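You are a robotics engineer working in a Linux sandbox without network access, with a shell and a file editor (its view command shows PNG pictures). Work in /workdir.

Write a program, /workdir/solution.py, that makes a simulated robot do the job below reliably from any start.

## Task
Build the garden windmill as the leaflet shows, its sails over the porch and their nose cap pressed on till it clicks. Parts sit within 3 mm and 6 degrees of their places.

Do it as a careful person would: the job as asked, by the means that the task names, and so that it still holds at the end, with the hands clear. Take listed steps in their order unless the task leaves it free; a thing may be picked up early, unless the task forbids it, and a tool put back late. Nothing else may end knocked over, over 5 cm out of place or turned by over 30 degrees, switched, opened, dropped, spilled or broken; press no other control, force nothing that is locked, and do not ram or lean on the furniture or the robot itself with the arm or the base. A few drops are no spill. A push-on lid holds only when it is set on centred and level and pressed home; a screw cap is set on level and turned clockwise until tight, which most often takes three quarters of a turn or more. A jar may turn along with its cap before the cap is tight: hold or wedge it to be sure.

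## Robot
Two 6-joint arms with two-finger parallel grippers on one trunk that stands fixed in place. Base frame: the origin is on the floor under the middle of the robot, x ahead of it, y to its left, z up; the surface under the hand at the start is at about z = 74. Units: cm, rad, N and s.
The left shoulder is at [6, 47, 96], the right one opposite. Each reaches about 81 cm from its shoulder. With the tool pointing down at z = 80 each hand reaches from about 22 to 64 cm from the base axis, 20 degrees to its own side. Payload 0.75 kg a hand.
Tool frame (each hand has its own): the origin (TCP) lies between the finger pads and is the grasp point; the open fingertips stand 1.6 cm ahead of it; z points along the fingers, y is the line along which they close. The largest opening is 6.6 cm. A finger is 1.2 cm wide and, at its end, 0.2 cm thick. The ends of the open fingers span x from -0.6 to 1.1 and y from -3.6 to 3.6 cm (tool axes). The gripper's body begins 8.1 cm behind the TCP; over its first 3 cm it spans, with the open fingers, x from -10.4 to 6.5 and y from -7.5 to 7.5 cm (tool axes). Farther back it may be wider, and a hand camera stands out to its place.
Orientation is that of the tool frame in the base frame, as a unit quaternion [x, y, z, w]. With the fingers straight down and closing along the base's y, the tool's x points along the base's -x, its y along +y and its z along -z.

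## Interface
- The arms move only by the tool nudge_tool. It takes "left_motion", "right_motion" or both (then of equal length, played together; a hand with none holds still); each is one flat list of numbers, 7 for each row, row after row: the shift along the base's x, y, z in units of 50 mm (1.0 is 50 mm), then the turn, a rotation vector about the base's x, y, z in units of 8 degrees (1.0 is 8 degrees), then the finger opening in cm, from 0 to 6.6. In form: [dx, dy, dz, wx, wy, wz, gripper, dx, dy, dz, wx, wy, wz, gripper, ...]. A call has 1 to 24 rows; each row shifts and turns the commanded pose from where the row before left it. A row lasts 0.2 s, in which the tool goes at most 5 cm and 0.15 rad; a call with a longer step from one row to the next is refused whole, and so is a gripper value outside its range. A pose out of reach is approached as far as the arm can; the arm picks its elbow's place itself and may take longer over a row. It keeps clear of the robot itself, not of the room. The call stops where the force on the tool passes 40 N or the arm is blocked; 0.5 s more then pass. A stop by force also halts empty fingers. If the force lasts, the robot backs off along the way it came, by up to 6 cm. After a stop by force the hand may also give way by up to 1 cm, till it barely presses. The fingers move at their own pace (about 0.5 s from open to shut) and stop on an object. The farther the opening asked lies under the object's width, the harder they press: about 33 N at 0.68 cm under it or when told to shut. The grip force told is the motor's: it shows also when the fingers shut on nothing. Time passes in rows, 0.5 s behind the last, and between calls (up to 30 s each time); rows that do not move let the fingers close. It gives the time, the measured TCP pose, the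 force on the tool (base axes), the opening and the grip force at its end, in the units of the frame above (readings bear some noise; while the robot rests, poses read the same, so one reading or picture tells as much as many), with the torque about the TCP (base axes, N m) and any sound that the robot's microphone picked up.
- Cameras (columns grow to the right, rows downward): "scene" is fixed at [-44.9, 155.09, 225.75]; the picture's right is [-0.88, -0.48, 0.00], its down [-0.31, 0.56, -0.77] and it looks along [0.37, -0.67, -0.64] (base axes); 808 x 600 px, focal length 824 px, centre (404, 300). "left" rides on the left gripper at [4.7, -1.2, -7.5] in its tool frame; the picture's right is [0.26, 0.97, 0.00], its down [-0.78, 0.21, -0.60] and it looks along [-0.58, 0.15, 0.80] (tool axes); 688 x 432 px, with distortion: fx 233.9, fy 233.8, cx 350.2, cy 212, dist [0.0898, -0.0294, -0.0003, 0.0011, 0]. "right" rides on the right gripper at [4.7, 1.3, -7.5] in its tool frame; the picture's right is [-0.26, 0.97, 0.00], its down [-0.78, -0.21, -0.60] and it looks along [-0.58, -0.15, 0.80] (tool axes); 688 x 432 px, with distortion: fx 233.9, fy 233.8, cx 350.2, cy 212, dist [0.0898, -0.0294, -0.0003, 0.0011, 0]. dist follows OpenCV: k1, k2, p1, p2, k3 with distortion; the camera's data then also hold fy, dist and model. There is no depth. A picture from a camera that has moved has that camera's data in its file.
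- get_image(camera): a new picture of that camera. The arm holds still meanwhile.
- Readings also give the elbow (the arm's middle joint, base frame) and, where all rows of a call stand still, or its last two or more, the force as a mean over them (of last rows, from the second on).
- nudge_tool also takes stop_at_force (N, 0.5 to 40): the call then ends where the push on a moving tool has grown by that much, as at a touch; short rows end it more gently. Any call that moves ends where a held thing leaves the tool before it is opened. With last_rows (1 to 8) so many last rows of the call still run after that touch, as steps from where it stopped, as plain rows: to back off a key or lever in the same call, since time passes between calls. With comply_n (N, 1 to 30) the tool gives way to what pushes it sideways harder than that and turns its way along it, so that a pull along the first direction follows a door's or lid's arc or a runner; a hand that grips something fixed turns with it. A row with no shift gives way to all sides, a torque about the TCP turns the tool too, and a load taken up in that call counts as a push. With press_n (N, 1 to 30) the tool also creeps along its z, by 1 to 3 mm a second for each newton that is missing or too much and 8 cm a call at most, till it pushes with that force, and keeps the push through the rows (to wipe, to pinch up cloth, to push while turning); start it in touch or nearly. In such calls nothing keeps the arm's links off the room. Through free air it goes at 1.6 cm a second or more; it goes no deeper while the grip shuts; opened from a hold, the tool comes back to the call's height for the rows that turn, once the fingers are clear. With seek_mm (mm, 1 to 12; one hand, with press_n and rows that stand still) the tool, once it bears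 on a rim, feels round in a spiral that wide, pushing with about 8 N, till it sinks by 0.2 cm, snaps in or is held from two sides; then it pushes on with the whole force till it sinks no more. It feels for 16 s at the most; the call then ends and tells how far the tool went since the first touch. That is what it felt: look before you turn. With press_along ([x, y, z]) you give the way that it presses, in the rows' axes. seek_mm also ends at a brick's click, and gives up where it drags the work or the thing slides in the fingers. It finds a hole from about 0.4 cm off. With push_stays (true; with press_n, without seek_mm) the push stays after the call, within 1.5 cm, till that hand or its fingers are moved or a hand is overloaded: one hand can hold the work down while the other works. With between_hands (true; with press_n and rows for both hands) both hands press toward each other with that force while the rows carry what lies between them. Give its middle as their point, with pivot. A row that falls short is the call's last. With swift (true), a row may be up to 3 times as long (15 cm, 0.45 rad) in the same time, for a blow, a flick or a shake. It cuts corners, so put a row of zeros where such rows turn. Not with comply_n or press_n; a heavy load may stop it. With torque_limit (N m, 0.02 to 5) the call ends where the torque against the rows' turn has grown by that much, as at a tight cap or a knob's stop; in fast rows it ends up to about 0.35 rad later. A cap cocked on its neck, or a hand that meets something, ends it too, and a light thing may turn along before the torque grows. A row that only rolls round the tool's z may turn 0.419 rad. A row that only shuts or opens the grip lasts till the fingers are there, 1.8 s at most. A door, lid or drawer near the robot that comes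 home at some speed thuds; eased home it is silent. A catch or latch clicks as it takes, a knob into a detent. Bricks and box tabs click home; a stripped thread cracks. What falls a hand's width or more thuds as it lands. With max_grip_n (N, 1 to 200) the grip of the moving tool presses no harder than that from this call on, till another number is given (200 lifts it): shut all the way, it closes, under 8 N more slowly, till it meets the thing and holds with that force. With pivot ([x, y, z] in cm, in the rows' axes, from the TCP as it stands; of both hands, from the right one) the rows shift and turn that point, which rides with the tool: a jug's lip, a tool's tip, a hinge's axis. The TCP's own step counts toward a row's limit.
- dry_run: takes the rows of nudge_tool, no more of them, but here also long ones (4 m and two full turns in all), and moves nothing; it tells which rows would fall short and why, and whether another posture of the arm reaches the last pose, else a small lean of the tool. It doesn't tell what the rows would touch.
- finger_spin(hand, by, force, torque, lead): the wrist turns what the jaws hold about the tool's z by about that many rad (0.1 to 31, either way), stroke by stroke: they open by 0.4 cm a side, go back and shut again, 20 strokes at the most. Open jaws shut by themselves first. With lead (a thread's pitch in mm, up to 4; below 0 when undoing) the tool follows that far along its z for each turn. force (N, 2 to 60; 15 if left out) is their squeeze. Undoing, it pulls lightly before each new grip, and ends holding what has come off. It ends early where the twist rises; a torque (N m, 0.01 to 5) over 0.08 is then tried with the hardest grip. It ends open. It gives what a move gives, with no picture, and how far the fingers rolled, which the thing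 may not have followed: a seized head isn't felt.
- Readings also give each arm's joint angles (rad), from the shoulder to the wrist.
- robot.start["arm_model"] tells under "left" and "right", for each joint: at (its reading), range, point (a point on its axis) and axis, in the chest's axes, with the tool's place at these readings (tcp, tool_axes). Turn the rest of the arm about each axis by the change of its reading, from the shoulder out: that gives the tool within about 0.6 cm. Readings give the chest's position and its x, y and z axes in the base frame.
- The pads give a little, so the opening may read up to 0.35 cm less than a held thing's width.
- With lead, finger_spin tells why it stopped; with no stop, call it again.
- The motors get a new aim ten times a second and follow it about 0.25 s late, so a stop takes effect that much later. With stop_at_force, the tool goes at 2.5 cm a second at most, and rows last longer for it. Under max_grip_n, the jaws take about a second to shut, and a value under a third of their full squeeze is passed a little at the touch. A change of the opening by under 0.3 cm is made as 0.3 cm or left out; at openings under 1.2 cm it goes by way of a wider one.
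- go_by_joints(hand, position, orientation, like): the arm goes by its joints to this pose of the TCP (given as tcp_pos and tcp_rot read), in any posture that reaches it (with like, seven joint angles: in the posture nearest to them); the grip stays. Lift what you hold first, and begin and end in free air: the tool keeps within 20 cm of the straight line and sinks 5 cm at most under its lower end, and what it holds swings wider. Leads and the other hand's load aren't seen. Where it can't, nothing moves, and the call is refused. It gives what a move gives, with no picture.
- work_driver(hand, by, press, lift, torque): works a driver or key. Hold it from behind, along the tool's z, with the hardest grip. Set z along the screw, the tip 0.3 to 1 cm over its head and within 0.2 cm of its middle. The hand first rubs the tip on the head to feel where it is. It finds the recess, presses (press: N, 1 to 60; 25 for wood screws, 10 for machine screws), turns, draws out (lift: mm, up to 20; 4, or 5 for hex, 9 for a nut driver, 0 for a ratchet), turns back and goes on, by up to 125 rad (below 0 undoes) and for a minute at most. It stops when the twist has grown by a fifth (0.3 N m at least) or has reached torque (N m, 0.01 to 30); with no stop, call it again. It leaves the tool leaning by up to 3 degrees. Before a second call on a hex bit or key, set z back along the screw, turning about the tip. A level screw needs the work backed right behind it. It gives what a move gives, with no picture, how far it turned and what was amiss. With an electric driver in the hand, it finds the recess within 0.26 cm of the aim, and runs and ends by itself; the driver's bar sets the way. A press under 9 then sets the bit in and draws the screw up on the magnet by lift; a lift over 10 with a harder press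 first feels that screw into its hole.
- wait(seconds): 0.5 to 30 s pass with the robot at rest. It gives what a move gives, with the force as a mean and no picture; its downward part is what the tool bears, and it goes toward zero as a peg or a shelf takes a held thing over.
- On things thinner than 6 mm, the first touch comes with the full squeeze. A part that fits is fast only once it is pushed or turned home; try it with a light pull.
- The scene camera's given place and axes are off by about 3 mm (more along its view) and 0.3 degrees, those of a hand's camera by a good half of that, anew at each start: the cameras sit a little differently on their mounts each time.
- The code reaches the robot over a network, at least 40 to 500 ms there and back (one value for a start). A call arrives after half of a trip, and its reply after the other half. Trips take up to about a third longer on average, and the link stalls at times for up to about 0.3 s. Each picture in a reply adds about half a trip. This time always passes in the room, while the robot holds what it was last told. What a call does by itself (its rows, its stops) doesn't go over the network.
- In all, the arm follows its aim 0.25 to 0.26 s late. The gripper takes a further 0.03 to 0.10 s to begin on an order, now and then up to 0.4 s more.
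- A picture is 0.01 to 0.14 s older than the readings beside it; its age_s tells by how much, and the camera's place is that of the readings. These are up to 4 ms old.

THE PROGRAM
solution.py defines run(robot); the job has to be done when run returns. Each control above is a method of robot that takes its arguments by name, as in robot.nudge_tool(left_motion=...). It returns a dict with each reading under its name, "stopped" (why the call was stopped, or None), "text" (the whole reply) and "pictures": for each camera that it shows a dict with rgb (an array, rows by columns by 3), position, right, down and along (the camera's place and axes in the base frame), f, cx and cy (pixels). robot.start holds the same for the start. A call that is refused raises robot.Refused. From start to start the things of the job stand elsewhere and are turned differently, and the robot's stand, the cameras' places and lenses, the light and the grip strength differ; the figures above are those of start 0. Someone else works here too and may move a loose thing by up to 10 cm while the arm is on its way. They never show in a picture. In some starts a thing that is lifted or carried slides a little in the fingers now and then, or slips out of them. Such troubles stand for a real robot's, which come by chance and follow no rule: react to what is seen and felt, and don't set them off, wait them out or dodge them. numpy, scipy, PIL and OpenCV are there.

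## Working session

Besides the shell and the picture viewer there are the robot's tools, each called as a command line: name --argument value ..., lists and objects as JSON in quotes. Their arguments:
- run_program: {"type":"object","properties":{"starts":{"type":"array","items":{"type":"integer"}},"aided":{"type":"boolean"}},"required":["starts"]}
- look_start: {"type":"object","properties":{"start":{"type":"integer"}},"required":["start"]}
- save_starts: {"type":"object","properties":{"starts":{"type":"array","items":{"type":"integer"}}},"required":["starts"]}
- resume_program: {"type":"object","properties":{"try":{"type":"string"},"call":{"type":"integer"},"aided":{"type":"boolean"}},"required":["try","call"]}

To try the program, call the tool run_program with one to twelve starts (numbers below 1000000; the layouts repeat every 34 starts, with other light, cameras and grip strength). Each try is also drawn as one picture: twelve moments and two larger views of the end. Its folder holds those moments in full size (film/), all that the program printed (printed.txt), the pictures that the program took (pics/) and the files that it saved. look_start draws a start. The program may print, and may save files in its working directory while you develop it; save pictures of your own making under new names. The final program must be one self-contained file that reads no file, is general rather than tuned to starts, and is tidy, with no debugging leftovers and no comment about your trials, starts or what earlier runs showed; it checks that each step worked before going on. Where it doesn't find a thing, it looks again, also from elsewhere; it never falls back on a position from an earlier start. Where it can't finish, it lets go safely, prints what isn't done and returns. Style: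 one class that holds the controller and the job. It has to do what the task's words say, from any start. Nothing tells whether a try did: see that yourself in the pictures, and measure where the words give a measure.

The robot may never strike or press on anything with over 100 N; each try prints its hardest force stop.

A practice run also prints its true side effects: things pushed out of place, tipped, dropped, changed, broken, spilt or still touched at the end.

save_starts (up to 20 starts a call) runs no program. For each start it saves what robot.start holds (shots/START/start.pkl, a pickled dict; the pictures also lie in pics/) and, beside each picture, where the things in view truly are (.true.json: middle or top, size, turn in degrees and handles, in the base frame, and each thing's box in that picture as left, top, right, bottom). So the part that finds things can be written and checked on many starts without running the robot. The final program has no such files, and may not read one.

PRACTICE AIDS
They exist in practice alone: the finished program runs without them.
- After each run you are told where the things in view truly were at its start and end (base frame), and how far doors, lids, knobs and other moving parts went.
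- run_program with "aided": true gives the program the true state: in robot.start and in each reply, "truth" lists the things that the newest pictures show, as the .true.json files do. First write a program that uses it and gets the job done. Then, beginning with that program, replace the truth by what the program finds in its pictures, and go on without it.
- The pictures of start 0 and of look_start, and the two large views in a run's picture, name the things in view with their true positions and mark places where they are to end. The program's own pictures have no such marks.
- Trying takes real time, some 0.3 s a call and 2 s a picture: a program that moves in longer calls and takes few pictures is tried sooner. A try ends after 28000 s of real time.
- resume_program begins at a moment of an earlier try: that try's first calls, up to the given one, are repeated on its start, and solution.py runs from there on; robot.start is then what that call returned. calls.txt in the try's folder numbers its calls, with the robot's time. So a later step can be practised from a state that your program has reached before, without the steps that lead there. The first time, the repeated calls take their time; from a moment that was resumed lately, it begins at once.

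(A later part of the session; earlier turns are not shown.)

```bash
cd /workdir && cat src/a_geom.py src/b_models.py
```

```text
"""Builds the garden windmill with two arms, guided by the hand cameras.

Every part has a solid model. Its edges are fitted to the pictures, and one Kalman filter turns
the fits into the places of all parts and the true geometry of both arms. Grasps and paths are
planned on the same models. Lengths are in cm, angles in rad, poses are 4 x 4 matrices.
"""
from types import SimpleNamespace as Bag

import cv2
import numpy as np
from numpy.linalg import inv
from scipy.ndimage import distance_transform_edt
from scipy.spatial import ConvexHull
from scipy.spatial.transform import Rotation

DEG = np.pi / 180
X, Y, Z = range(3)
UP = np.array([0.0, 0.0, 1.0])
TABLE = 74.0
TABLE_HALF = np.array([35.0, 68.0, 0.0])
HANDS = ("left", "right")
OTHER = dict(left="right", right="left")


def changed(bag, **changes):
    return Bag(**{**vars(bag), **changes})


# ---------------------------------------------------------------- poses

def move(x=0.0, y=0.0, z=0.0):
    pose = np.zeros(np.broadcast(x, y, z).shape + (4, 4)) + np.eye(4)
    pose[..., X, 3], pose[..., Y, 3], pose[..., Z, 3] = x, y, z
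    return pose


def spin(axis, angle):
    pose = np.zeros(np.shape(angle) + (4, 4)) + np.eye(4)
    a, b = (axis + 1) % 3, (axis + 2) % 3
    pose[..., a, a] = pose[..., b, b] = np.cos(angle)
    pose[..., b, a] = np.sin(angle)
    pose[..., a, b] = -pose[..., b, a]
    return pose


def upright(x, y, z, yaw):
    return move(x, y, z) @ spin(Z, yaw)


def shifted(pose, by):
    return move(*np.moveaxis(np.asarray(by), -1, 0)) @ pose


def apply(pose, points):
    return np.asarray(points) @ np.swapaxes(pose[..., :3, :3], -1, -2) + pose[..., None, :3, 3]


def place_of(pose):
    return pose[..., :3, 3]


def yaw_of(pose):
    return np.arctan2(pose[..., Y, X], pose[..., X, X])


def level_axes(pose):
    """The base frame's axes at a pose's place, given from that pose."""
    return inv(pose) @ move(*place_of(pose))


def stance_of(pose):
    """The x, y and yaw of a pose that stands on the table."""
    return np.array([pose[X, 3], pose[Y, 3], yaw_of(pose)])


def standing(stance):
    return upright(stance[..., 0], stance[..., 1], TABLE, stance[..., 2])


def stance_change(start, end):
    change = end - start
    change[..., 2] = wrap(change[..., 2])
    return change


def twist(step):
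    """The pose of a shift and a rotation vector."""
    pose = move(step[..., X], step[..., Y], step[..., Z])
    pose[..., :3, :3] = Rotation.from_rotvec(step[..., 3:]).as_matrix()
    return pose


def untwist(pose):
    return np.concatenate([place_of(pose), Rotation.from_matrix(pose[..., :3, :3]).as_rotvec()], -1)


def adjoint(pose):
    """Carries a small twist from the pose's own axes into the axes that the pose is given in."""
    axes, (x, y, z) = pose[:3, :3], place_of(pose)
    out = np.zeros((6, 6))
    out[:3, :3] = out[3:, 3:] = axes
    out[:3, 3:] = np.array([[0, -z, y], [z, 0, -x], [-y, x, 0]]) @ axes
    return out


def wrap(angle, period=2 * np.pi):
    return (angle + period / 2) % period - period / 2


def length(vector):
    return np.sqrt(np.square(vector).sum(-1))


def unit(vector):
    return vector / (length(vector)[..., None] + 1e-12)


# ---------------------------------------------------------------- solid models

PAINTS = dict(
    table=(217, 177, 113), green=(96, 130, 93), brick=(235, 140, 100), slab=(188, 180, 152),
    white=(295, 290, 262), pale=(278, 236, 150), thatch=(194, 160, 98), tar=(100, 92, 78),
    red=(250, 95, 70), cream=(255, 243, 197), yellow=(295, 238, 90), rack=(146, 111, 68),
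    block=(195, 148, 92), iron=(80, 72, 62), plank=(228, 183, 107), door=(96, 130, 93), hole=(45, 40, 32),
    paper=(330, 330, 310))
SIDE_LIGHT = np.array([0.52, 0.46, 0.39])


def box(x0, x1, y0, y1, z0, z1):
    return np.array([(x, y, z) for x in (x0, x1) for y in (y0, y1) for z in (z0, z1)], float)


def post(width, depth, z0, z1):
    return box(-width / 2, width / 2, -depth / 2, depth / 2, z0, z1)


def stub(width, depth, z0, z1):
    """A post with a bevelled top."""
    return np.vstack([post(width, depth, z0, z1 - 0.22), post(width - 0.3, depth - 0.3, z0, z1)[1::2]])


def lathe(sides, *rings):
    """Corners of a solid with a regular section; each ring is a width across flats and a height."""
    angles = (np.arange(sides) + 0.5) * 2 * np.pi / sides
    scale = 0.5 / np.cos(np.pi / sides)
    return np.array([(w * scale * np.cos(a), w * scale * np.sin(a), z) for w, z in rings for a in angles])


def prism(outline, y0, y1):
    return np.array([(x, y, z) for y in (y0, y1) for x, z in outline], float)


def around(times, shapes):
    return [(apply(spin(Z, k * 2 * np.pi / times), corners), paint)
            for k in range(times) for corners, paint in shapes]


def mirrored(shapes):
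    return [(corners * (side, 1, 1), paint) for side in (1, -1) for corners, paint in shapes]


def solid_set(shapes, spacing):
    """Face planes and points along the edges of a union of convex, painted solids."""
    planes, points, tangents = [], [], []
    for corners, _ in shapes:
        faces = ConvexHull(corners).equations
        faces = faces[np.unique(faces.round(4) + 0.0, axis=0, return_index=True)[1]]
        on_face = (np.abs(corners @ faces[:, :3].T + faces[:, 3]) < 1e-3).astype(int)
        planes.append(faces)
        for a, b in corners[np.argwhere(np.triu(on_face @ on_face.T, 1) >= 2)]:
            count = max(1, round(length(b - a) / spacing))
            points += [a + (b - a) * (k + 0.5) / count for k in range(count)]
            tangents += [unit(b - a)] * count
    counts = [len(faces) for faces in planes]
    corners = np.vstack([corners for corners, _ in shapes])
    solids = Bag(shapes=shapes, planes=np.vstack(planes), first=np.cumsum([0] + counts[:-1]),
                 owner=np.repeat(np.arange(len(shapes)), counts), corners=corners,
                 low=corners.min(0), high=corners.max(0),
                 paints=np.array([PAINTS[paint] for _, paint in shapes], float))
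    outside = distance_to(solids, np.array(points)) > -1e-3
    solids.points, solids.tangents = np.array(points)[outside], np.array(tangents)[outside]
    return solids


def distance_to(solids, points):
    """A lower bound of each point's distance from the solids; below zero inside."""
    heights = points @ solids.planes[:, :3].T + solids.planes[:, 3]
    return np.maximum.reduceat(heights, solids.first, axis=1).min(1)


def model(shapes, key, turns=1, bulk=None, grips=()):
    """A thing: its looks, the paint that gives it away, its symmetry, its bulk and where to hold it."""
    thing = solid_set(shapes, 0.16)
    thing.key, thing.turns, thing.grips, thing.templates = key, turns, grips, {}
    thing.likes = spin(Z, np.arange(turns) * 2 * np.pi / turns)
    thing.bulk = solid_set([(corners, key) for corners in bulk] if bulk else shapes, 1.2)
    thing.radius, thing.middle = length(thing.corners[:, :2]).max(), (thing.low + thing.high) / 2
    thing.weight = 0.006 * sum(ConvexHull(corners).volume for corners, _ in shapes)
    return thing


def grip(across, width, depth, tilts, at=(0, 0), spare=1.4, cost=0.0):
    """Jaws closing at these headings, fingertips down to this height, the tool leaning by these angles."""
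    return [Bag(pose=upright(*at, depth + 0.3 * np.cos(t) + 0.5 * abs(np.sin(t)), a * DEG) @ spin(Y, np.pi + t) @ inv(PAD),
                width=width, skew=0, opening=min(width + spare, WIDEST), cost=cost + (abs(t) - abs(tilts[0]) * DEG) ** 2)
            for a in across for t in np.multiply(tilts, DEG)]


def cocking(grip, opening):
    """By how much a part must be turned between the jaws to keep them this far open."""
    angles = np.linspace(0, 0.7, 15)
    return np.interp(opening + 0.05, grip.width / np.cos(angles) + np.tan(angles), angles)


PAD = move(0.4, 0, 1.25)
WIDEST = 6.6
BY_X, BY_Y = (90, 270), (0, 180)
LEANS = (0, 10, -10, 20, -20, 30, -30, 40, -40, 50, -50, 60, -60)


def pegged(shapes, height, key, turns, bulk):
    peg = stub(3, 3, height, height + 1.41)
    return model(shapes + [(peg, "pale")], key, turns, bulk + [peg], grip(BY_X + BY_Y, 3.0, height + 0.25, LEANS))


def foot_model():
    slab, body = stub(15, 15, 0, 1.42), lathe(8, (9.6, 1.42), (9.6, 5.79))
    frame = mirrored([(box(1.37, 1.69, -6.75, -4.7, 1.42, 1.91), "white")])
    frame.append((box(-1.69, 1.69, -7.09, -6.75, 1.42, 1.91), "white"))
    windows = around(4, [(box(-0.7, 0.7, -4.91, -4.7, 2.93, 4.6), "slab")])[1:]
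    return pegged([(slab, "slab"), (body, "brick")] + frame + windows, 5.79, "brick", 1,
                  [slab, body, box(-1.69, 1.69, -7.09, -4.7, 1.42, 1.91)])


def porch_model():
    return model([(post(2.6, 1.8, 0, 3.19), "white"), (prism([(-1.3, 3.19), (1.3, 3.19), (0, 3.92)], -0.9, 0.9), "red"),
                  (box(-0.79, 0.79, -0.95, -0.8, 0.6, 2.91), "door")], "red",
                 grips=grip(BY_X, 2.6, 2.0, LEANS) + grip(BY_Y, 1.85, 2.0, LEANS))


def deck_model():
    slant = np.tan(np.pi / 8)
    walls = [[(side * r * slant, -r, 0) for side in (1, -1) for r in radii] for radii in ((7.08, 7.41), (7.99, 8.3))]
    end = np.array([(2.74, -7.41, 0), (2.74, -7.99, 0)])
    walls.append(np.vstack([end, apply(spin(Z, np.pi / 4), end * (-1, 1, 1)), [(7.99 * slant, -7.99, 0)]]))
    rim = around(8, [(np.vstack([wall + 0.8 * UP, wall + 1.57 * UP]), "green") for wall in walls])
    plinth = lathe(8, (9.2, 0.8), (9.2, 1.8))
    return pegged([(lathe(8, (16.6, 0), (16.6, 0.8)), "plank"), (plinth, "white")] + rim, 1.8, "white", 4,
                  [lathe(8, (16.6, 0), (16.6, 1.57)), plinth])


def railing_model():
    balusters = [(post(0.42, 0.37, 1.1, 2.62) + (0.82 * k, 0, 0), "white") for k in range(-3, 4)]
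    return model([(stub(5.4, 0.5, -1.1, 0) * (1, 1, -1), "white"), (post(5.4, 0.48, 2.62, 3.2), "white")] + balusters,
                 "white", 2, [post(5.4, 0.5, 0, 3.2)],
                 grip(BY_Y, 0.5, 2.55, LEANS[:9]) + grip(BY_X, 5.4, 2.6, LEANS[:9], spare=0.8, cost=1.5))


def storey_model(width, height, window):
    body = lathe(8, (width, 0), (width - 1.2, height - 0.01))
    windows = around(4, [(box(-window / 2, window / 2, 0.25 - width / 2, -2, 1.35, 1.35 + 1.19 * window), "slab")])
    return pegged([(body, "thatch")] + windows, height - 0.01, "pale", 4, [body])


def floor_model():
    base = post(5.8, 7.8, 0, 1.8)
    cheeks = [box(0.5, 1.85, -2.06, 2.94, 1.8, 2.6), box(1.12, 1.85, -2.94, -2.06, 1.8, 2.6),
              box(0.5, 1.85, -3.4, -2.94, 1.8, 2.6)]
    return model([(base, "green"), (box(-1.85, 1.85, 2.94, 3.4, 1.8, 2.6), "pale"),
                  (box(-2.4, 2.4, -3.95, -3.8, 0.33, 1.47), "white")] + mirrored([(cheek, "pale") for cheek in cheeks]),
                 "green", 1, [base, post(3.7, 6.8, 1.8, 2.6)], grip(BY_X, 3.7, 1.98, LEANS))


def shaft_model():
    pieces = [post(0.8, 1.6, 0, 7.6), post(2, 1.6, 5.0, 5.7), stub(0.8, 1.2, 7.6, 8.8), stub(0.6, 0.9, 8.8, 10.0),
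              lathe(12, (0.47, 10.0), (0.47, 10.7), (0.25, 10.88))]
    return model([(piece, "iron") for piece in pieces], "iron", 2,
                 grips=grip(BY_X, 0.8, 6.6, (50, -50, 60, -60, 70, -70) + LEANS[:9]))


def roof_model():
    def arch(radius):
        return [(radius * np.cos(a), 1.2 + radius * np.sin(a)) for a in np.linspace(0, np.pi, 13)]

    body = prism([(-2.91, 0), (2.91, 0)] + arch(2.91), -3.9, 3.9)
    gable = [(prism(arch(2.48), -3.92, -3.8), "white")] + mirrored([(box(0.5, 1.95, -3.92, -3.8, 0, 1.2), "white")])
    holes = [(box(-0.5, 0.5, -3.93, -3.8, 0, 1.68), "hole"),
             (prism([(-0.35, 3), (0.35, 3), (-0.35, 4.08), (0.35, 4.08), (0, 4.12)], -0.45, 0.25), "hole")]
    return model([(body, "tar")] + gable + holes, "tar", 1, [body], grip(BY_X, 5.8, 0.5, LEANS))


def sails_model(cloth, hole_x, hole_y):
    arm = [(box(hole_x / 2, 1.4, -1.4, 1.4, 0, 1.2), "green"),
           (box(-hole_x / 2, hole_x / 2, hole_y / 2, 1.4, 0, 1.2), "green"),
           (box(1.4, 11.6, -0.33, 0.33, 0, 0.6), "green"), (box(3.2, 11.55, -3.4, -0.33, 0, 0.39), cloth)]
    bulk = [post(2.8, 2.8, 0, 1.2), post(23.2, 0.66, 0, 0.6)] + [corners for corners, _ in around(2, arm[3:])]
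    return model(around(2, arm), cloth, 2, bulk, grip(BY_Y, 2.8, 0.25, LEANS) + grip(BY_X, 2.8, 0.72, LEANS, cost=0.4))


def finial_model():
    ball = lathe(12, *[(1.19 * np.cos(a), 3.21 + 0.59 * np.sin(a)) for a in np.arange(-75, 80, 30) * DEG])
    pieces = [lathe(12, (0.3, 0), (0.56, 0.18), (0.56, 1.1)), lathe(12, (1.37, 1.1), (1.37, 2.4), (0.95, 2.6)), ball]
    return model([(piece, "red") for piece in pieces], "red", 24,
                 [lathe(8, (0.56, 0), (0.56, 1.1)), lathe(8, (1.4, 1.1), (1.4, 2.4), (1.1, 3.8))],
                 grip(range(0, 360, 15), 1.4, 1.45, LEANS))


def nose_model():
    return model([(lathe(20, (1.99, 0), (1.99, 1.33), (1.2, 1.64), (0.3, 1.72)), "yellow")], "yellow", 24,
                 [lathe(8, (2, 0), (2, 1.7))], grip(range(0, 360, 15), 2.0, 0.3, LEANS[:11]))


RAILINGS = [f"railing {k + 1}" for k in range(8)]
RACK_PLACES = [move(x, 3.4 * row - 5.1, 1.0) for row in range(4) for x in (-3.5, 3.5)]
RACK = [(post(14, 12.4, 0, 1.0), "rack")] + [(box(-6.75, 6.75, y + 0.31 * side, y + 0.67 * side, 1.0, 1.7), "rack")
                                             for y in (-5.1, -1.7, 1.7, 5.1) for side in (1, -1)]
BLOCK = [(post(6, 5, 0, 3.2), "block"), (box(-3, 3, -7.5, -2.5, 0, 2), "block"),
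         (box(-0.35, 0.35, -5.85, -5.15, 1.9, 2.01), "hole")]
BOARD = apply(spin(X, -29 * DEG), post(42, 0.02, 0, 30.2))
MODELS = dict(
    foot=foot_model(), porch=porch_model(), deck=deck_model(), **dict.fromkeys(RAILINGS, railing_model()),
    large=storey_model(9.2, 4.4, 1.35), medium=storey_model(8.0, 4.2, 1.17),
    small=storey_model(6.8, 4.0, 1.0), floor=floor_model(), shaft=shaft_model(), roof=roof_model(),
    cream=sails_model("cream", 0.85, 1.27), red=sails_model("red", 0.96, 0.66),
    finial=finial_model(), nose=nose_model(), rack=model(RACK, "rack", 2, [post(14, 12.4, 0, 1.7)]),
    block=model(BLOCK, "block"),
    leaflet=model([(BOARD, "paper")], "paper", 1, [np.vstack([BOARD, BOARD * (1, 1, 0)])]))
MODELS["cap"] = Bag(bulk=MODELS["roof"].bulk, grips=grip(BY_X, 5.8, 0.3, LEANS, at=(0, 1.5)))
TOPPLED = dict(finial=[move(-1.9, 0, 0.685) @ spin(Y, np.pi / 2)])


def laden(name, seats):
    """One model for a thing and the parts that sit on it in these seats."""
    poses, shapes = {name: np.eye(4)}, list(MODELS[name].shapes)
    for other, seat in seats.items():
        poses[other], thing = poses[seat.on] @ seat.pose, MODELS[other]
        shapes += [(apply(poses[other], corners), paint) for corners, paint in (thing.bulk if other in RAILINGS else thing).shapes]
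    return model(shapes, thing.key) if seats else MODELS[name]
```

```bash
cd /workdir && cat src/c_arm.py src/f_motion.py
```

```text
# ---------------------------------------------------------------- the arm

SHOULDERS = dict(left=move(6, 47, 96), right=move(6, -47, 96))
JOINT_SIGNS = dict(left=np.array([-1, 1, 1, -1, 1, -1]), right=np.ones(6))
JOINT_AXES = (Z, Y, Y, Z, Y, Z)
LINKS = (move(), move(), move(5.955, 0, 30), move(z=30), move(), move(z=19.97))
JOINT_LOW = np.array([-2.0, -0.9, 0.45, -2.95, 0.28, -2.95])
JOINT_HIGH = np.array([2.0, 1.22, 2.75, 2.95, 2.0, 2.95])
REACH = 60.0
STIFFNESS = np.array([175, 400, 330, 57, 150, 12.7]) * 100
RUN_UP = np.array([4, 8, 10, 10, 10, 10]) / 1000
PARKED = np.array([0.0, -0.45, 1.9, 0.0, 1.2, 0.0])
PLATFORM = solid_set([(box(-25, 17.8, -62, 62, 70, 84.3), "iron")]
                     + [(box(-2, 14, y - 8, y + 8, 83, 101), "iron") for y in (47, -47)], 50)


def joint_frames(joints):
    """The frame behind each joint, from the shoulder; the last is the tool's."""
    frames = [np.eye(4)]
    for j in range(6):
        frames.append(frames[-1] @ LINKS[j] @ spin(JOINT_AXES[j], joints[..., j]))
    return frames[1:]


def solve_joints(pose):
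    """Joint angles for tool poses given from the shoulder; out of reach, the arm comes out straight."""
    x, y, z = np.moveaxis(place_of(pose) - 19.97 * pose[..., :3, Z], -1, 0)
    upper, crook = np.hypot(5.955, 30), np.arctan2(5.955, 30)
    bend = np.arccos(np.clip((x * x + y * y + z * z - upper ** 2 - 900) / (60 * upper), -1, 1))
    waist = np.arctan2(y, x)
    lift = np.arctan2(np.hypot(x, y), z) - np.arctan2(30 * np.sin(bend), upper + 30 * np.cos(bend)) - crook
    wrist = spin(Y, -lift - bend - crook) @ spin(Z, -waist) @ pose
    return np.stack([waist, lift, bend + crook, np.arctan2(wrist[..., Y, Z], wrist[..., X, Z]),
                     np.arccos(np.clip(wrist[..., Z, Z], -1, 1)), np.arctan2(wrist[..., Z, Y], -wrist[..., Z, X])], -1)


def joint_motion(joints, axes):
    """How each joint moves axes that ride with the tool and are given from the shoulder."""
    return np.transpose([adjoint(inv(axes) @ frame)[:, 3 + axis] for frame, axis in zip(joint_frames(joints), JOINT_AXES)])


def tool_steps(track):
    """The shifts and turns of the tool from each posture to the next."""
    poses = joint_frames(track)[-1]
    turns = Rotation.from_matrix(poses[1:, :3, :3] @ np.swapaxes(poses[:-1, :3, :3], 1, 2))
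    return np.diff(place_of(poses), axis=0), turns.as_rotvec()


def strides(track, shift, turn):
    """How many steps of at most this shift and turn it takes from each posture to the next."""
    shifts, turns = tool_steps(track)
    return np.max([length(shifts) / shift, length(turns) / turn, np.abs(np.diff(track, axis=0)).max(1) / turn], axis=0)


def resample(track, marks, wanted):
    return np.transpose([np.interp(wanted, marks, column) for column in np.transpose(track)])


def joint_room(joints):
    """How far the joint nearest to an end of its working range is from it."""
    return np.minimum(joints - JOINT_LOW, JOINT_HIGH - joints).min(-1)


def aims_for(joints, ways, push):
    """The aims that bring the joints there against gravity and friction, the pads bearing with a force and moment.

    Each joint comes the way given; a way of 0 leaves it at rest.
    """
    frames = joint_frames(joints)
    elbow, wrist, pads = place_of(frames[2]), place_of(frames[3]), place_of(frames[5] @ PAD)
    hand = place_of(frames[5] @ move(-1.5, 0, -10.5)) - wrist
    weight = 0.081 * elbow + 0.119 * wrist + 0.074 * hand
    shoulder, roll, pitch = ((np.cross(lever, -UP) * frames[j][..., :3, JOINT_AXES[j]]).sum(-1)
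                             for j, lever in ((1, weight), (3, 0.074 * hand), (4, 0.074 * hand)))
    sag = np.stack(np.broadcast_arrays(0, 3 + 2.95 * shoulder, 6.5, 9 * roll, 6 * pitch, 0), -1)
    play = np.stack(np.broadcast_arrays(3.2, 10.3 + 1.5 * shoulder, 8.5, 4, 4, 4), -1)
    torques = np.stack([((np.cross(pads - place_of(frame), push[:3]) + push[3:]) * frame[..., :3, axis]).sum(-1)
                        for frame, axis in zip(frames, JOINT_AXES)], -1)
    return joints + (ways * play - sag) / 1000 + torques / STIFFNESS


FINGER = np.array([(x, 0.11 * (1.4 - z) + outer * thickness, z) for outer in (0, 1) for x, z, thickness in (
    (-0.1, 1.55, 0.25), (0.92, 1.55, 0.25), (2.3, -5.2, 2.1), (-2.6, -5.2, 2.1))])
KNUCKLE = prism([(1.9, -3.6), (2.8, -4.8), (2.8, -5.5), (2.2, -7.3), (-2.2, -7.3), (-2.7, -5.3)], 0.65, 3.0)
JAW = solid_set([(FINGER + np.sign(FINGER - (0.4, 0, 0)) * (0.08, 0, 0.08), "hole"), (KNUCKLE, "hole")], 50)
FINGER_POINTS = np.vstack([FINGER, solid_set([(FINGER, "iron")], 0.7).points, KNUCKLE,
                           np.linspace(FINGER[4:6].mean(0), FINGER[6:].mean(0), 8)])
HAND_BALLS = np.array(
    [(0, y, -9.9, 2.0) for y in (-5.8, -3, 0, 3, 5.8)] + [(5.0, y, -8.6, 1.7) for y in (-1.2, 1.2)]
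    + [(3, 0, -10.5, 2.2), (-4.5, 0, -12.5, 2.6)] + [(-8, y, z, 2.7) for y in (-1, 1) for z in (-10.6, -13)]
    + [(0, 0, z, 3.6) for z in (-13, -16.5, -20)])
FOREARM_BALLS = np.array([(0, 0, z, 3.6) for z in np.arange(-30, 0, 4.3)])


def jaw_points(points, opening):
    return np.vstack([(points + (0, opening / 2, 0)) * (1, side, 1) for side in (1, -1)])


def hand_balls(opening, spare=0):
    """Centres and radii of balls that stand for the gripper and a margin round it, in the tool's axes."""
    fingers = jaw_points(FINGER_POINTS, opening)
    return np.vstack([np.c_[fingers, (0.06 + 0.02 * spare) * (1.55 - fingers[:, Z])], HAND_BALLS + (0, 0, 0, 0.5 + 0.15 * spare)])


def finger_balls(opening):
    """A few balls that enclose the fingers."""
    return np.array([(0, side * (opening / 2 + y), z, radius) for side in (1, -1)
                     for y, z, radius in ((0.2, 0.6, 1.2), (0.8, -2, 2), (1.6, -5.5, 2.9))])


def drawn_back(tools, out, distance):
    """Tool poses moved midway between this direction and their own way back."""
    return shifted(tools, distance * unit(unit(out) - tools[..., :3, Z]))


def fits_in(offsets, blur):
    """The chance that a part goes into its opening when it is this far off."""
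    return (0.5 - 0.5 * np.tanh((np.abs(offsets) - 0.07) / blur)).prod(-1)


def load_balls(thing, pose):
    points = np.vstack([thing.bulk.corners, thing.bulk.points])
    points = np.vstack([points, thing.middle + (points[::3] - thing.middle) * (0.5, 0.5, 1)])
    return np.c_[apply(pose, points), np.zeros(len(points))]


def gaps(centres, radii, obstacles, far=3.0):
    """For each set of balls, how near it comes to a (solids, pose) of the list; at most `far`."""
    gap = np.full(len(centres), far)
    low, high = centres - (radii + far)[:, None], centres + (radii + far)[:, None]
    lowest, highest = low.min(1), high.max(1)
    for solids, pose in obstacles:
        corners = apply(pose, solids.corners)
        sets = np.flatnonzero(((highest > corners.min(0)) & (lowest < corners.max(0))).all(-1))
        rows, balls = np.nonzero(((high[sets] > corners.min(0)) & (low[sets] < corners.max(0))).all(-1))
        if len(rows):
            np.minimum.at(gap, sets[rows], distance_to(solids, apply(inv(pose), centres[sets[rows], balls])) - radii[balls])
    return gap


    # ------------------------------------------------------------ moving

    def note(self, reply):
        """Takes in the readings of a reply; the TCP's place refines the rounded joint angles."""
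        for hand, arm in self.arms.items():
            joints = np.delete(reply[f"{hand}_joint angles"], 2) * JOINT_SIGNS[hand]
            tcp = place_of(joint_frames(joints)[-1])
            rest = reply[f"{hand}_tcp_pos"] - place_of(SHOULDERS[hand]) - tcp
            self.set_joints(hand, joints + np.linalg.pinv(joint_motion(joints, move(*tcp))[:3]) @ rest)
            arm.width = reply[f"{hand}_grip_width"]
            self.snapped |= arm.load == "nose" and any(sound in reply["text"] for sound in ("snap", "click"))
        return reply

    def aims(self, hand, joints, ways):
        arm = self.arms[hand]
        return aims_for(joints, ways, arm.push + (0, 0, self.parts[arm.load].model.weight if arm.load else 0, 0, 0, 0))

    def check_move(self, hands, reply):
        """Raises if a move was cut short, or if something holds a hand back that isn't meant to push."""
        if reply["stopped"] or any("out of reach" in key for key in reply):
            for arm in self.arms.values():
                arm.aim, arm.in_step = arm.joints, False
            raise RuntimeError(f"the move was cut short ({reply['stopped'] or 'out of reach'})")
        for hand in hands:
            arm = self.arms[hand]
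            due = np.clip(arm.joints, *(arm.joints + arm.aim - self.aims(hand, arm.joints, way) for way in (1, -1)))
            if length(place_of(self.tool(hand, due) - self.tool(hand))) > 1.5 and not arm.push.any():
                arm.in_step = False
                raise RuntimeError(f"the {hand} hand has met something")
        return reply

    def drive(self, **aims):
        """Sends the aims of one arm's joints, or of both arms', as rows."""
        tracks = {hand: np.vstack([self.arms[hand].aim, rows]) for hand, rows in aims.items()}
        cuts = np.ceil(np.max([strides(track, 4.5, 0.14) for track in tracks.values()], axis=0) + 1e-9)
        times = np.cumsum(np.r_[0, np.repeat(1 / cuts, cuts.astype(int))])
        for first in range(0, len(times) - 1, 24):
            orders = {}
            for hand, track in tracks.items():
                track = resample(track, np.arange(len(track)), times[first:first + 25])
                shifts, turns = tool_steps(track)
                self.arms[hand].aim = track[-1]
                rows = np.c_[shifts / 5, turns / (8 * DEG), np.full(len(shifts), self.arms[hand].opening)]
                orders[f"{hand}_motion"] = rows.ravel().tolist()
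            reply = self.check_move(aims, self.note(self.robot.nudge_tool(**orders)))
        return reply

    def set_aim(self, hand, aim):
        """Sets the aims of the joints exactly, or by rows where the robot declines that."""
        pose, arm = SHOULDERS[hand] @ joint_frames(aim)[-1], self.arms[hand]
        try:
            reply = self.note(self.robot.go_by_joints(
                hand=hand, position=place_of(pose).tolist(), orientation=Rotation.from_matrix(pose[:3, :3]).as_quat().tolist(),
                like=np.insert(aim * JOINT_SIGNS[hand], 2, 0).tolist()))
        except self.robot.Refused as why:
            self.trace("refused", why)
            return self.drive(**{hand: [aim]})
        arm.aim, arm.in_step = aim, True
        return self.check_move([hand], reply)

    def set_jaws(self, hand, opening):
        arm = self.arms[hand]
        if opening != arm.opening:
            arm.opening = opening
            self.drive(**{hand: [arm.aim]})

    def posture(self, hand, tool):
        joints = self.joints_for(hand, tool)
        if np.min(joint_room(joints)) < -0.1:
            raise RuntimeError("a pose is out of reach")
        return joints

    def follow(self, hand, postures, pace):
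        """Goes through these postures at so many cm a row, starting and ending gently."""
        arm = self.arms[hand]
        if not arm.in_step:
            self.set_aim(hand, self.aims(hand, arm.joints, 0))
        track = np.vstack([arm.joints, postures])
        marks = np.cumsum(np.r_[0, strides(track, pace, 0.13) + 1e-9])
        speeds = np.ones(int(marks[-1]) + 2)
        speeds[[0, -1]] = 0.5
        track = resample(track, marks, np.cumsum(np.r_[0, speeds]) * marks[-1] / speeds.sum())
        ways = np.clip(np.diff(track, axis=0) / 0.0005, -1, 1)
        arm.parked = False
        return self.drive(**{hand: self.aims(hand, track, np.vstack([0.8 * ways[0], ways]))})

    def glide(self, hand, tool, pace=1.0):
        """Takes the tool straight to this pose."""
        start = self.tool(hand) @ PAD
        way = start @ twist(np.linspace(0, untwist(inv(start) @ tool @ PAD), 13)[1:]) @ inv(PAD)
        return self.follow(hand, self.posture(hand, way), pace)

    def edge_to(self, hand, joints, straight=False):
        """A short, exact move. To go straight after a turn of direction, it first takes up the friction."""
        start = self.arms[hand].joints
        ways = np.clip((joints - start) / 0.001, -1, 1)
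        if straight:
            self.set_aim(hand, self.aims(hand, start, 0.7 * ways))
        return self.set_aim(hand, self.aims(hand, joints, ways))

    def poise(self, hand, tool, back):
        """Brings the tool exactly to a pose in free air, every joint coming from the side that `back` lies on."""
        goal = self.posture(hand, tool)
        away = self.posture(hand, shifted(tool, back)) - goal
        self.edge_to(hand, goal + np.copysign(np.maximum(np.abs(away), RUN_UP), away))
        self.edge_to(hand, goal)
```

```bash
cd /workdir && cat src/d_vision.py
```

```text
# ---------------------------------------------------------------- pictures

SIGHTS = np.array([(np.sin(lean) * np.cos(a), np.sin(lean) * np.sin(a), np.cos(lean))
                   for lean, count in ((0, 1), (22 * DEG, 8), (42 * DEG, 12), (60 * DEG, 16))
                   for a in np.arange(count) * 2 * np.pi / count])


def tones(rgb):
    """Brightness and two colour differences, scaled for finding edges."""
    r, g, b = rgb[..., 0], rgb[..., 1], rgb[..., 2]
    total = r + g + b + 60
    return np.stack([total / 520, 3.5 * (r - g) / total, 1.6 * (r + g - 2 * b) / total], -1)


def plain_tones(rgb):
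    """Like tones, but blur mixes these evenly, so that edges stay where they are."""
    return (rgb / np.float32(255)) ** 1.4 @ np.array([(1, 3, 1.5), (1, -3, 1.5), (1, 0, -3)], np.float32)


def project(view, points):
    return points[..., :2] / np.maximum(points[..., 2:], 1e-3) * view.f + view.centre


def rays_of(view, pixels):
    return np.c_[(pixels - view.centre) / view.f, np.ones(len(pixels))]


def on_level(view, pixels, height):
    """Where the rays through these pixels meet a level plane."""
    rays, eye = rays_of(view, pixels) @ view.pose[:3, :3].T, place_of(view.pose)
    return eye + rays * ((height - eye[Z]) / np.minimum(rays[:, Z], -1e-3))[:, None]


def find_table(views):
    """The pose of the table top: that at which wood gives way to something else all along its rim."""
    grid = np.stack(np.meshgrid(np.arange(0.0, 120), np.arange(-100.0, 101), [TABLE]), -1)[:, :, 0]
    wood, seen = 0, np.float32(0.01)
    for view in views:
        pixels = project(view, apply(inv(view.pose), grid))
        wood, seen = wood + lookup(np.sqrt(view.wood) * view.free, pixels), seen + lookup(view.free, pixels)
    wood = np.where(seen > 1, wood / seen, np.nan)
    rim = np.array([(x, y, 0) for t in np.linspace(-0.97, 0.97, 40) for side in (1, -1) for x, y in ((side, t), (t, side))])
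    best = np.array([58.0, 0, 0])
    for step in (1.5, 0.4):
        stances = best + step * np.mgrid[-12:13, -18:19, -15:16].reshape(3, -1).T * (1, 1, DEG)
        inner, outer = (lookup(wood, (apply(standing(stances), rim * TABLE_HALF + by * np.trunc(rim)) - grid[0, 0])[..., :2])
                        for by in (-step - 0.3, step + 0.3))
        best = stances[np.nansum(inner - outer, 1).argmax()]
    return standing(best)


def ahead(points):
    """Whether points lie where the table roughly is."""
    return (points[..., X] > 19) & (points[..., X] < 88) & (np.abs(points[..., Y]) < 68)


def lookup(image, pixels):
    flat = np.clip(pixels, -9, 9999).astype(np.float32).reshape(len(pixels), -1, 2)
    return cv2.remap(image, flat, None, cv2.INTER_LINEAR).reshape(pixels.shape[:-1] + image.shape[2:])


def blank_out(view, mask, corners, margin):
    """Strikes a convex solid, given in the camera's axes, from a mask."""
    front, back = corners[corners[:, Z] >= 0.3], corners[corners[:, Z] < 0.3][:, None]
    if len(front):
        cut = back + (front - back) * ((0.3 - back[..., Z]) / (front[:, Z] - back[..., Z]))[..., None]
        hull = cv2.convexHull(project(view, np.vstack([front, cut.reshape(-1, 3)])).round().astype(np.int32))
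        cv2.fillConvexPoly(mask, hull, 0)
        cv2.polylines(mask, [hull], True, 0, 2 * margin + 1)


def camera_pose(picture):
    pose = move(*picture["position"])
    pose[:3, :3] = Rotation.from_matrix(np.array([picture[k] for k in ("right", "down", "along")]).T).as_matrix()
    return pose


def develop(picture):
    """A picture without lens distortion, with its tones and its light as judged by the table top."""
    f, centre = picture["f"], np.array([picture["cx"], picture["cy"]])
    lens, ideal = (np.array([[f, 0, centre[0]], [0, fy, centre[1]], [0, 0, 1]]) for fy in (picture.get("fy", f), f))
    inner = np.pad(np.ones(np.subtract(picture["rgb"].shape[:2], 8), np.uint8), 4)
    rgb, free = (cv2.undistort(image, lens, np.array(picture.get("dist", np.zeros(5))), None, ideal)
                 for image in (np.asarray(picture["rgb"], np.uint8), inner))
    view = Bag(rgb=rgb, f=f, centre=centre, pose=camera_pose(picture), free=free * inner, light=np.ones(3),
               tone=tones(cv2.GaussianBlur(rgb.astype(np.float32), (0, 0), 0.6)),
               plain=cv2.GaussianBlur(plain_tones(rgb), (0, 0), 0.6))
    pixels = np.argwhere(free[::8, ::8])[:, ::-1] * 8
    wood = rgb[pixels[:, 1], pixels[:, 0]].astype(float)
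    wood = wood[ahead(on_level(view, pixels, TABLE)) & (wood[:, 0] > 90) & (wood[:, 1] > 1.1 * wood[:, 2])]
    if len(wood) > 30:
        view.light = np.percentile(wood, 55, axis=0) / PAINTS["table"]
    view.wood = likeness(view, view.tone, np.array(PAINTS["table"]), np.float32(1))
    return view


def cast(bodies, rays):
    """Depth, paint, normal and body number where each ray first meets a (solids, pose) of the list."""
    hit = Bag(depth=np.full(len(rays), np.inf), paint=np.zeros((len(rays), 3)) + PAINTS["table"],
              normal=np.zeros((len(rays), 3)), body=np.full(len(rays), -1))
    for number, (solids, pose) in enumerate(bodies):
        eye, along = place_of(inv(pose)), rays @ pose[:3, :3] + 1e-12
        a, b = (solids.low - eye) / along, (solids.high - eye) / along
        near = np.flatnonzero(np.minimum(a, b).max(1).clip(0) < np.minimum(np.maximum(a, b).min(1), hit.depth))
        if not len(near):
            continue
        slope = solids.planes[:, :3] @ along[near].T + 1e-12
        reach = -(solids.planes[:, :3] @ eye + solids.planes[:, 3])[:, None] / slope
        entries = np.where(slope < 0, reach, -np.inf)
        entry = np.maximum.reduceat(entries, solids.first)
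        leave = np.minimum.reduceat(np.where(slope > 0, reach, np.inf), solids.first)
        entry[(entry >= leave) | (entry <= 0)] = np.inf
        solid, depth = entry.argmin(0), entry.min(0)
        face = ((entries == depth) & (solids.owner[:, None] == solid)).argmax(0)
        first = depth < hit.depth[near]
        near = near[first]
        hit.depth[near], hit.paint[near], hit.body[near] = depth[first], solids.paints[solid[first]], number
        hit.normal[near] = solids.planes[face[first], :3] @ pose[:3, :3].T
    return hit


def shaded(hit, up):
    """The colours of a cast under light from above, and how much each surface faces that light."""
    facing = np.where(hit.body < 0, 1, np.clip(hit.normal @ up, -0.2, 1))
    lit = np.maximum(facing, facing * (2 - facing))
    return hit.paint * (SIDE_LIGHT + (1 - SIDE_LIGHT) * lit[:, None]), facing


def likeness(view, seen, colours, facing):
    """From 0 to 1: how well the tones seen agree with these colours in the picture's light."""
    due = tones(np.minimum(colours * view.light, 255)).astype(np.float32)
    slack = (0.32 - 0.14 * facing).astype(np.float32)
    miss = (np.log((seen[..., 0] + 1e-3) / due[..., 0]) / slack) ** 2
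    miss += ((seen[..., 1] - due[..., 1]) / (0.06 + 0.25 * np.abs(due[..., 1] - 0.24))) ** 2
    miss += ((seen[..., 2] - due[..., 2]) / (0.07 + 0.15 * np.abs(due[..., 2] - 0.47))) ** 2
    return 1 / (1 + 0.25 * miss) ** 2


def gloss_likeness(view, seen, colours, facing):
    """Like likeness, for paint, whose tops may be pale with glare."""
    glare = 85 * (facing > 0.9)[..., None]
    return np.maximum(likeness(view, seen, colours, facing), 0.6 * likeness(view, seen, colours + glare, facing))


def templates(thing, rest):
    """For each line of sight, points on and around a thing that rests so.

    A row holds the point, the thing's colour there or next to it, how much that surface faces the light,
    whether the point is on the thing, and whether it bears the key paint.
    """
    key = rest.round(2).tobytes()
    if key not in thing.templates:
        corners, rows, random = apply(rest, thing.corners), [], np.random.default_rng(0)
        middle = (corners.min(0) + corners.max(0)) / 2
        for sight in SIGHTS:
            eye = move(*(middle + (30 + thing.radius) * sight)) @ spin(Z, np.arctan2(sight[Y], sight[X]))
            eye = eye @ spin(Y, np.arccos(sight[Z]) + np.pi)
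            flat = project(Bag(f=1, centre=0), apply(inv(eye), corners))
            step = np.sqrt(np.ptp(flat, axis=0).prod()) / 36
            halo = round(0.012 / step) + 1
            grid = np.stack(np.meshgrid(*(np.arange(low - 2 * halo * step, high + 2 * halo * step, step)
                                          for low, high in zip(flat.min(0), flat.max(0))), [1.0]), -1)
            hit = cast([(thing, inv(eye) @ rest)], grid.reshape(-1, 3))
            away, nearest = distance_transform_edt(hit.body.reshape(grid.shape[:2]) < 0, return_indices=True)
            away, nearest = away.ravel(), np.ravel_multi_index(nearest, away.shape).ravel()
            used = np.flatnonzero((away == 0) | ((away > halo) & (away <= 2 * halo)))
            colours, facing = shaded(hit, eye[Z, :3])
            _, group, sizes = np.unique(hit.paint[used] @ (1, 1e3, 1e6) + 0.5 * (facing[used] > 0.5),
                                        return_inverse=True, return_counts=True)
            share = np.cumsum(sizes[np.sort(group)] ** -0.5)
            order = np.lexsort((random.random(len(used)), group))
            drawn = used[order[np.searchsorted(share, (np.arange(120) + 0.5) / 120 * share[-1])]]
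            source = nearest[drawn]
            rows.append(np.c_[apply(eye, grid.reshape(-1, 3)[drawn] * hit.depth[source, None]), colours[source],
                              facing[source], away[drawn] == 0, (hit.paint[drawn] == PAINTS[thing.key]).all(1)])
        thing.templates[key] = np.array(rows, np.float32)
    return thing.templates[key]


def match(view, template, spots, stride=1):
    """How much a picture speaks for a thing at each (x, y, yaw); what it doesn't show counts nothing."""
    poses = inv(view.pose) @ standing(spots)
    toward_eye = -np.einsum("nij,ni->nj", poses[:, :3, :3], place_of(poses)) - template[0, :, :3].mean(0)
    rows = template[(toward_eye @ SIGHTS.T).argmax(1), ::stride]
    pixels = project(view, apply(poses.astype(np.float32), rows[..., :3]))
    like = gloss_likeness(view, lookup(view.tone, pixels), rows[..., 3:6], rows[..., 6])
    ground = lookup(view.ground, pixels)
    vote = 0.6 * (like - ground - 0.02) / (like + ground + 0.02) + 0.4 * (like - ground)
    return (np.where(rows[..., 7] > 0, vote, -np.maximum(vote, 0)) * lookup(view.unclaimed, pixels)).mean(1)


def search(views, thing, rest, random, allowed):
    """The likeliest poses of a thing on the table by its colours, each with the pictures that show it best."""
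    template = templates(thing, rest)
    marks = template[template[..., 8] > 0]
    typical = marks[marks[:, 6].argsort()[[len(marks) // 3, len(marks) * 5 // 6]]]
    seeds, scores = [np.zeros((0, 3))], [np.zeros(0)]
    for view in views:
        like = np.maximum(*(gloss_likeness(view, view.tone[::2, ::2], mark[3:6], mark[6]) for mark in typical))
        like = (like - view.ground[::2, ::2]) * view.unclaimed[::2, ::2]
        pixels = np.argwhere(like > 0.1)[:, ::-1] * 2
        pixels = pixels[allowed(on_level(view, pixels, TABLE + marks[:, Z].mean()))]
        if not len(pixels):
            continue
        _, cell, crowd = np.unique(pixels // 24 @ (1, 99), return_inverse=True, return_counts=True)
        chance = like[pixels[:, 1] // 2, pixels[:, 0] // 2].astype(float) ** 2 / np.sqrt(crowd[cell])
        count = min(8 * len(pixels), 800 + 3000 // len(views))
        pixels = pixels[random.choice(len(pixels), count, p=chance / chance.sum())]
        mark, yaw = marks[random.integers(len(marks), size=count), None, :3], random.uniform(-np.pi, np.pi, count)
        places = on_level(view, pixels, TABLE + mark[:, 0, Z]) - apply(spin(Z, yaw), mark)[:, 0]
        seeds.append(np.c_[places[:, :2], yaw])
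        scores.append(np.where(allowed(places), match(view, template, seeds[-1], 3), -1))
    seeds = np.vstack(seeds)[np.argsort(-np.concatenate(scores))]
    spread = np.array([0.5 + 0.15 * thing.radius, 0.5 + 0.15 * thing.radius, 0.12 + 1 / thing.radius])
    while len(seeds):
        near = length(seeds[:, :2] - seeds[0, :2]) < 2 + 0.6 * thing.radius
        spots, seeds = seeds[near][:6], seeds[~near]
        pose = standing(spots[0])
        shown = np.array([lookup(view.unclaimed, project(view, apply(inv(view.pose) @ pose, template[0, :, :3]))).mean()
                          for view in views])
        nearest = np.argsort(-shown / [length(place_of(view.pose) - place_of(pose)) for view in views])[:3]
        for scale in (1, 0.8, 0.6, 0.4, 0.3, 0.2, 0.12, 0.07):
            tries = np.repeat(spots[:max(1, round(6 * scale))], 20, axis=0)
            tries[1:] += random.normal(size=tries[1:].shape) * spread * scale
            tries = np.vstack([tries, spots[0] + np.outer(np.arange(1, 8), (0, 0, np.pi / 4))])
            score = sum(match(views[k], template, tries) for k in nearest) / (shown[nearest].sum() + 0.3)
            spots = tries[np.argsort(-score)]
        yield Bag(score=score.max(), pose=standing(spots[0]) @ rest, views=[views[k] for k in nearest if shown[k] > 0.25])


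def visible_edges(view, bodies):
    """The edges of the first body that should show, with the change of tone due across each."""
    thing, pose = bodies[0]
    points, tangents = apply(pose, thing.points), thing.tangents @ pose[:3, :3].T
    flat = points[:, :2] / np.maximum(points[:, 2:], 1e-3)
    along = tangents[:, :2] - flat * tangents[:, 2:]
    span = length(along) * 0.16 * view.f / np.maximum(points[:, Z], 1e-3)
    span *= (points[:, Z] > 2) & (lookup(view.free, project(view, points)) > 0)
    pitch = max(2.5, span.sum() / 900)
    used = np.flatnonzero(np.diff(np.cumsum(span) // pitch, prepend=0))
    used = used[cast(bodies, np.c_[flat[used], np.ones(len(used))]).depth > 0.998 * points[used, Z] - 0.03]
    points, flat, along = points[used], flat[used], unit(along[used])
    normals = np.c_[-along[:, 1], along[:, 0]]
    beside = np.vstack([flat + pixels / view.f * normals for pixels in (-1.5, -0.05, 0.05, 1.5)])
    hit = cast(bodies, np.c_[beside, np.ones(len(beside))])
    due = np.split(tones(np.minimum(shaded(hit, view.pose[Z, :3])[0] * view.light, 270)), 4)
    paint, normal, body = (np.split(values, 4) for values in (hit.paint, hit.normal, hit.body))
    step = (due[3] + due[2] - due[1] - due[0]) / 2
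    smooth = (paint[1] == paint[2]).all(1) & ((normal[1] * normal[2]).sum(1) > 0.85)
    shows = (((due[3] - due[0]) * (due[2] - due[1])).sum(1) > 0.005) & ~smooth
    points, normals = points[shows], normals[shows]
    slope = np.c_[normals, -(normals * flat[shows]).sum(1)] * view.f / points[:, 2:] @ pose[:3, :3]
    return Bag(pixels=project(view, points), normals=normals, step=step[shows], level=(due[1] + due[2])[shows, 0] / 2,
               outer=np.minimum(body[1], body[2])[shows] < 0, points=apply(inv(pose), points),
               shadowed=np.interp(length(points), (13, 20), (0.7, 0.2)), motion=np.c_[slope, np.cross(apply(inv(pose), points), slope)])


def changes_across(image, edges, reach):
    """The pixels at each half step across each edge, and how much the image changes there."""
    line = edges.pixels[:, None] + np.arange(-reach - 1, reach + 1.1, 0.5)[:, None] * edges.normals[:, None]
    along = edges.normals[:, None, ::-1] * (1, -1)
    profile = sum(lookup(image, line + side * along) for side in (-0.7, 0.7)) / 2
    return line[:, 2:-2], profile[:, 4:] - profile[:, :-4]


def edge_strength(view, edges, reach):
    """From 0 to 1 at each half pixel across each edge: how much the picture shows that edge there."""
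    line, change = changes_across(view.tone, edges, reach)
    change[..., 0] *= np.clip(edges.level[:, None] / (lookup(view.tone, line)[..., 0] + 1e-3), 1, 2)
    size, hue = length(change), edges.step[:, None, 1:]
    agreement = np.clip((change * unit(edges.step)[:, None]).sum(-1) / (size + 1e-6), 0, 1) ** 2
    by_hue = np.clip(((change[..., 1:] * hue).sum(-1) + 0.01) / (0.4 * np.square(hue).sum(-1) + 0.01), 0, 1)
    size *= np.maximum(np.maximum(agreement, by_hue * edges.shadowed[:, None]), 0.15 * edges.outer[:, None])
    size *= lookup(view.free, line)
    return size ** 2 / (size ** 2 + (0.04 + 0.18 * length(edges.step))[:, None] ** 2)


def rough_fit(view, edges, spread, random):
    """The twist, drawn from this covariance, that lays most edges on edges of the picture."""
    root = np.linalg.cholesky(spread + 1e-12 * np.eye(6))
    motion = edges.motion @ root
    scatter = np.percentile(length(motion), 80)
    reach = int(min(3.5 * scatter + 2, 36))
    some = slice(None, None, len(motion) // 130 + 1)
    strength = edge_strength(view, Bag(**{key: value[some] for key, value in vars(edges).items()}), reach)
    best, scale, rows = np.zeros((1, 6)), 1.3, np.arange(len(strength))
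    while scale * scatter > 0.4:
        blurred = cv2.GaussianBlur(strength, (0, 1), max(0.6 * scale * scatter, 0.5))
        tries = np.vstack([best, best[random.integers(len(best), size=400)] + scale * random.normal(size=(400, 6))])
        columns = np.clip(np.rint(2 * (tries @ motion[some].T + reach)), 0, 4 * reach).astype(int)
        score = blurred[rows, columns].mean(1) * np.exp(-0.006 * np.square(tries).sum(1))
        best, scale = tries[np.argsort(-score)[:6]], 0.6 * scale
    return root @ best[0]


def fine_fit(view, edges, spread, drift):
    """Robust least squares on the edges near by, for a body that has gone `drift` from its prior.

    Gives the further twist, what the picture alone tells of it, and the share of edges found.
    The seventh unknown is how far bright surfaces bleed over dark ones.
    """
    strength, size = edge_strength(view, edges, 3), length(changes_across(view.plain, edges, 3)[1])
    a, b, c = size[:, :-2], size[:, 1:-1], size[:, 2:]
    peak = (b > a) & (b >= c)
    offsets = np.arange(-2.5, 2.6, 0.5) + 0.25 * (c - a) / np.maximum(2 * b - a - c, 1e-6) * peak
    motion = np.c_[edges.motion, np.tanh(2 * edges.step[:, 0])]
    prior = np.zeros((7, 7))
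    prior[:6, :6], prior[6, 6] = inv(spread + 1e-10 * np.eye(6)), 1 / 0.15 ** 2
    step, rows = np.zeros(7), np.arange(len(motion))
    for width in (2.0, 1.4, 1.0, 0.8, 0.8):
        weights = peak * strength[:, 1:-1] / (1 + ((offsets - (motion @ step)[:, None]) / width) ** 2) ** 2
        chosen = weights.argmax(1)
        weighted = motion.T * weights[rows, chosen] * 1.5
        information, pull = weighted @ motion, weighted @ offsets[rows, chosen]
        step = np.linalg.solve(information + prior, pull - prior[:, :6] @ drift)
    seen, due = weights.max(1), np.minimum(np.square(edges.step).sum(1) / 0.05, 1)
    share = information[:6, 6] / (information[6, 6] + prior[6, 6])
    return Bag(step=step[:6], information=information[:6, :6] - np.outer(share, information[6, :6]),
               pull=pull[:6] - share * pull[6], weights=seen, quality=seen.sum() / np.maximum(seen, due).sum(),
               pixels=edges.pixels + offsets[rows, chosen, None] * edges.normals)


def fit_body(view, bodies, spread, random):
    """Fits the first body to the picture; None if too little of it shows."""
    (thing, pose), drift = bodies[0], np.zeros(6)
    edges = visible_edges(view, bodies)
    for turn in range(5):
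        if len(edges.pixels) < 10:
            return None
        if turn == 0 and np.einsum("ij,jk,ik->i", edges.motion, spread, edges.motion).mean() > 1:
            step = rough_fit(view, edges, spread, random)
        else:
            fit = fine_fit(view, edges, spread, drift)
            step = fit.step
            if turn == 4 or np.abs(edges.motion @ step).max() < 1.2:
                fit.pull, fit.step, fit.edges = fit.pull + fit.information @ drift, drift + step, edges
                return fit
        drift = drift + step
        edges = visible_edges(view, [(thing, pose @ twist(drift))] + bodies[1:])


def support(fit):
    """How much of a picture's edges a fit accounts for; an edge claimed twice counts once."""
    crowd = np.exp(-np.square(fit.pixels[:, None] - fit.pixels).sum(-1) / 8) @ fit.weights
    return (fit.weights ** 2 / (crowd + 1e-6)).sum()


def far_fit(view, bodies, noise, upset, least, random):
    """The move of the first body, by up to several times an upset, that accounts for clearly more edges, or None."""
    (thing, pose), (spread, axes), found = bodies[0], upset, None
    for step in random.normal(size=(60, 6)) * spread * (3, 3, 3, 2, 2, 2):
        jump = axes @ twist(step) @ inv(axes)
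        root = adjoint(inv(jump) @ axes) * spread
        fit = fit_body(view, [(thing, pose @ jump)] + bodies[1:], noise + root @ root.T, random)
        if fit and fit.quality > 0.35 and fit.quality * support(fit) > least:
            least, found = fit.quality * support(fit), jump @ twist(fit.step)
    return found


def mismatches(view, scenes, region):
    """How badly each of several scenes, drawn over a part of the picture and lit face by face as that is, agrees with it."""
    outside = np.ones_like(view.free)
    blank_out(view, outside, region, 3)
    x, y, width, height = cv2.boundingRect((view.free > outside).astype(np.uint8))
    if width * height < 30:
        return np.zeros(len(scenes))
    stride = int(np.sqrt(width * height) / 110) + 1
    window = np.s_[y:y + height:stride, x:x + width:stride]
    used, seen = (view.free > outside)[window], view.tone[window]
    rays, misses = rays_of(view, np.mgrid[window][::-1].reshape(2, -1).T), []
    for bodies in scenes:
        hit = cast(bodies, rays)
        colours = np.minimum(shaded(hit, view.pose[Z, :3])[0].reshape(seen.shape) * view.light, 255)
        faces = np.unique((hit.normal.round(2) @ (1, 1e3, 1e6))[used.ravel()], return_inverse=True)[1]
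        for due, real in zip(np.moveaxis(colours, -1, 0), view.rgb[window][used].T):
            due[used] *= np.clip((np.bincount(faces, real) + 500) / (np.bincount(faces, due[used]) + 500), 0.5, 1.4)[faces]
        miss = np.square(seen - tones(cv2.GaussianBlur(colours, (0, 0), 1.0 / stride))).sum(-1)
        misses.append(stride ** 2 * (miss / (miss + 0.3))[used].sum())
    return np.array(misses)
```

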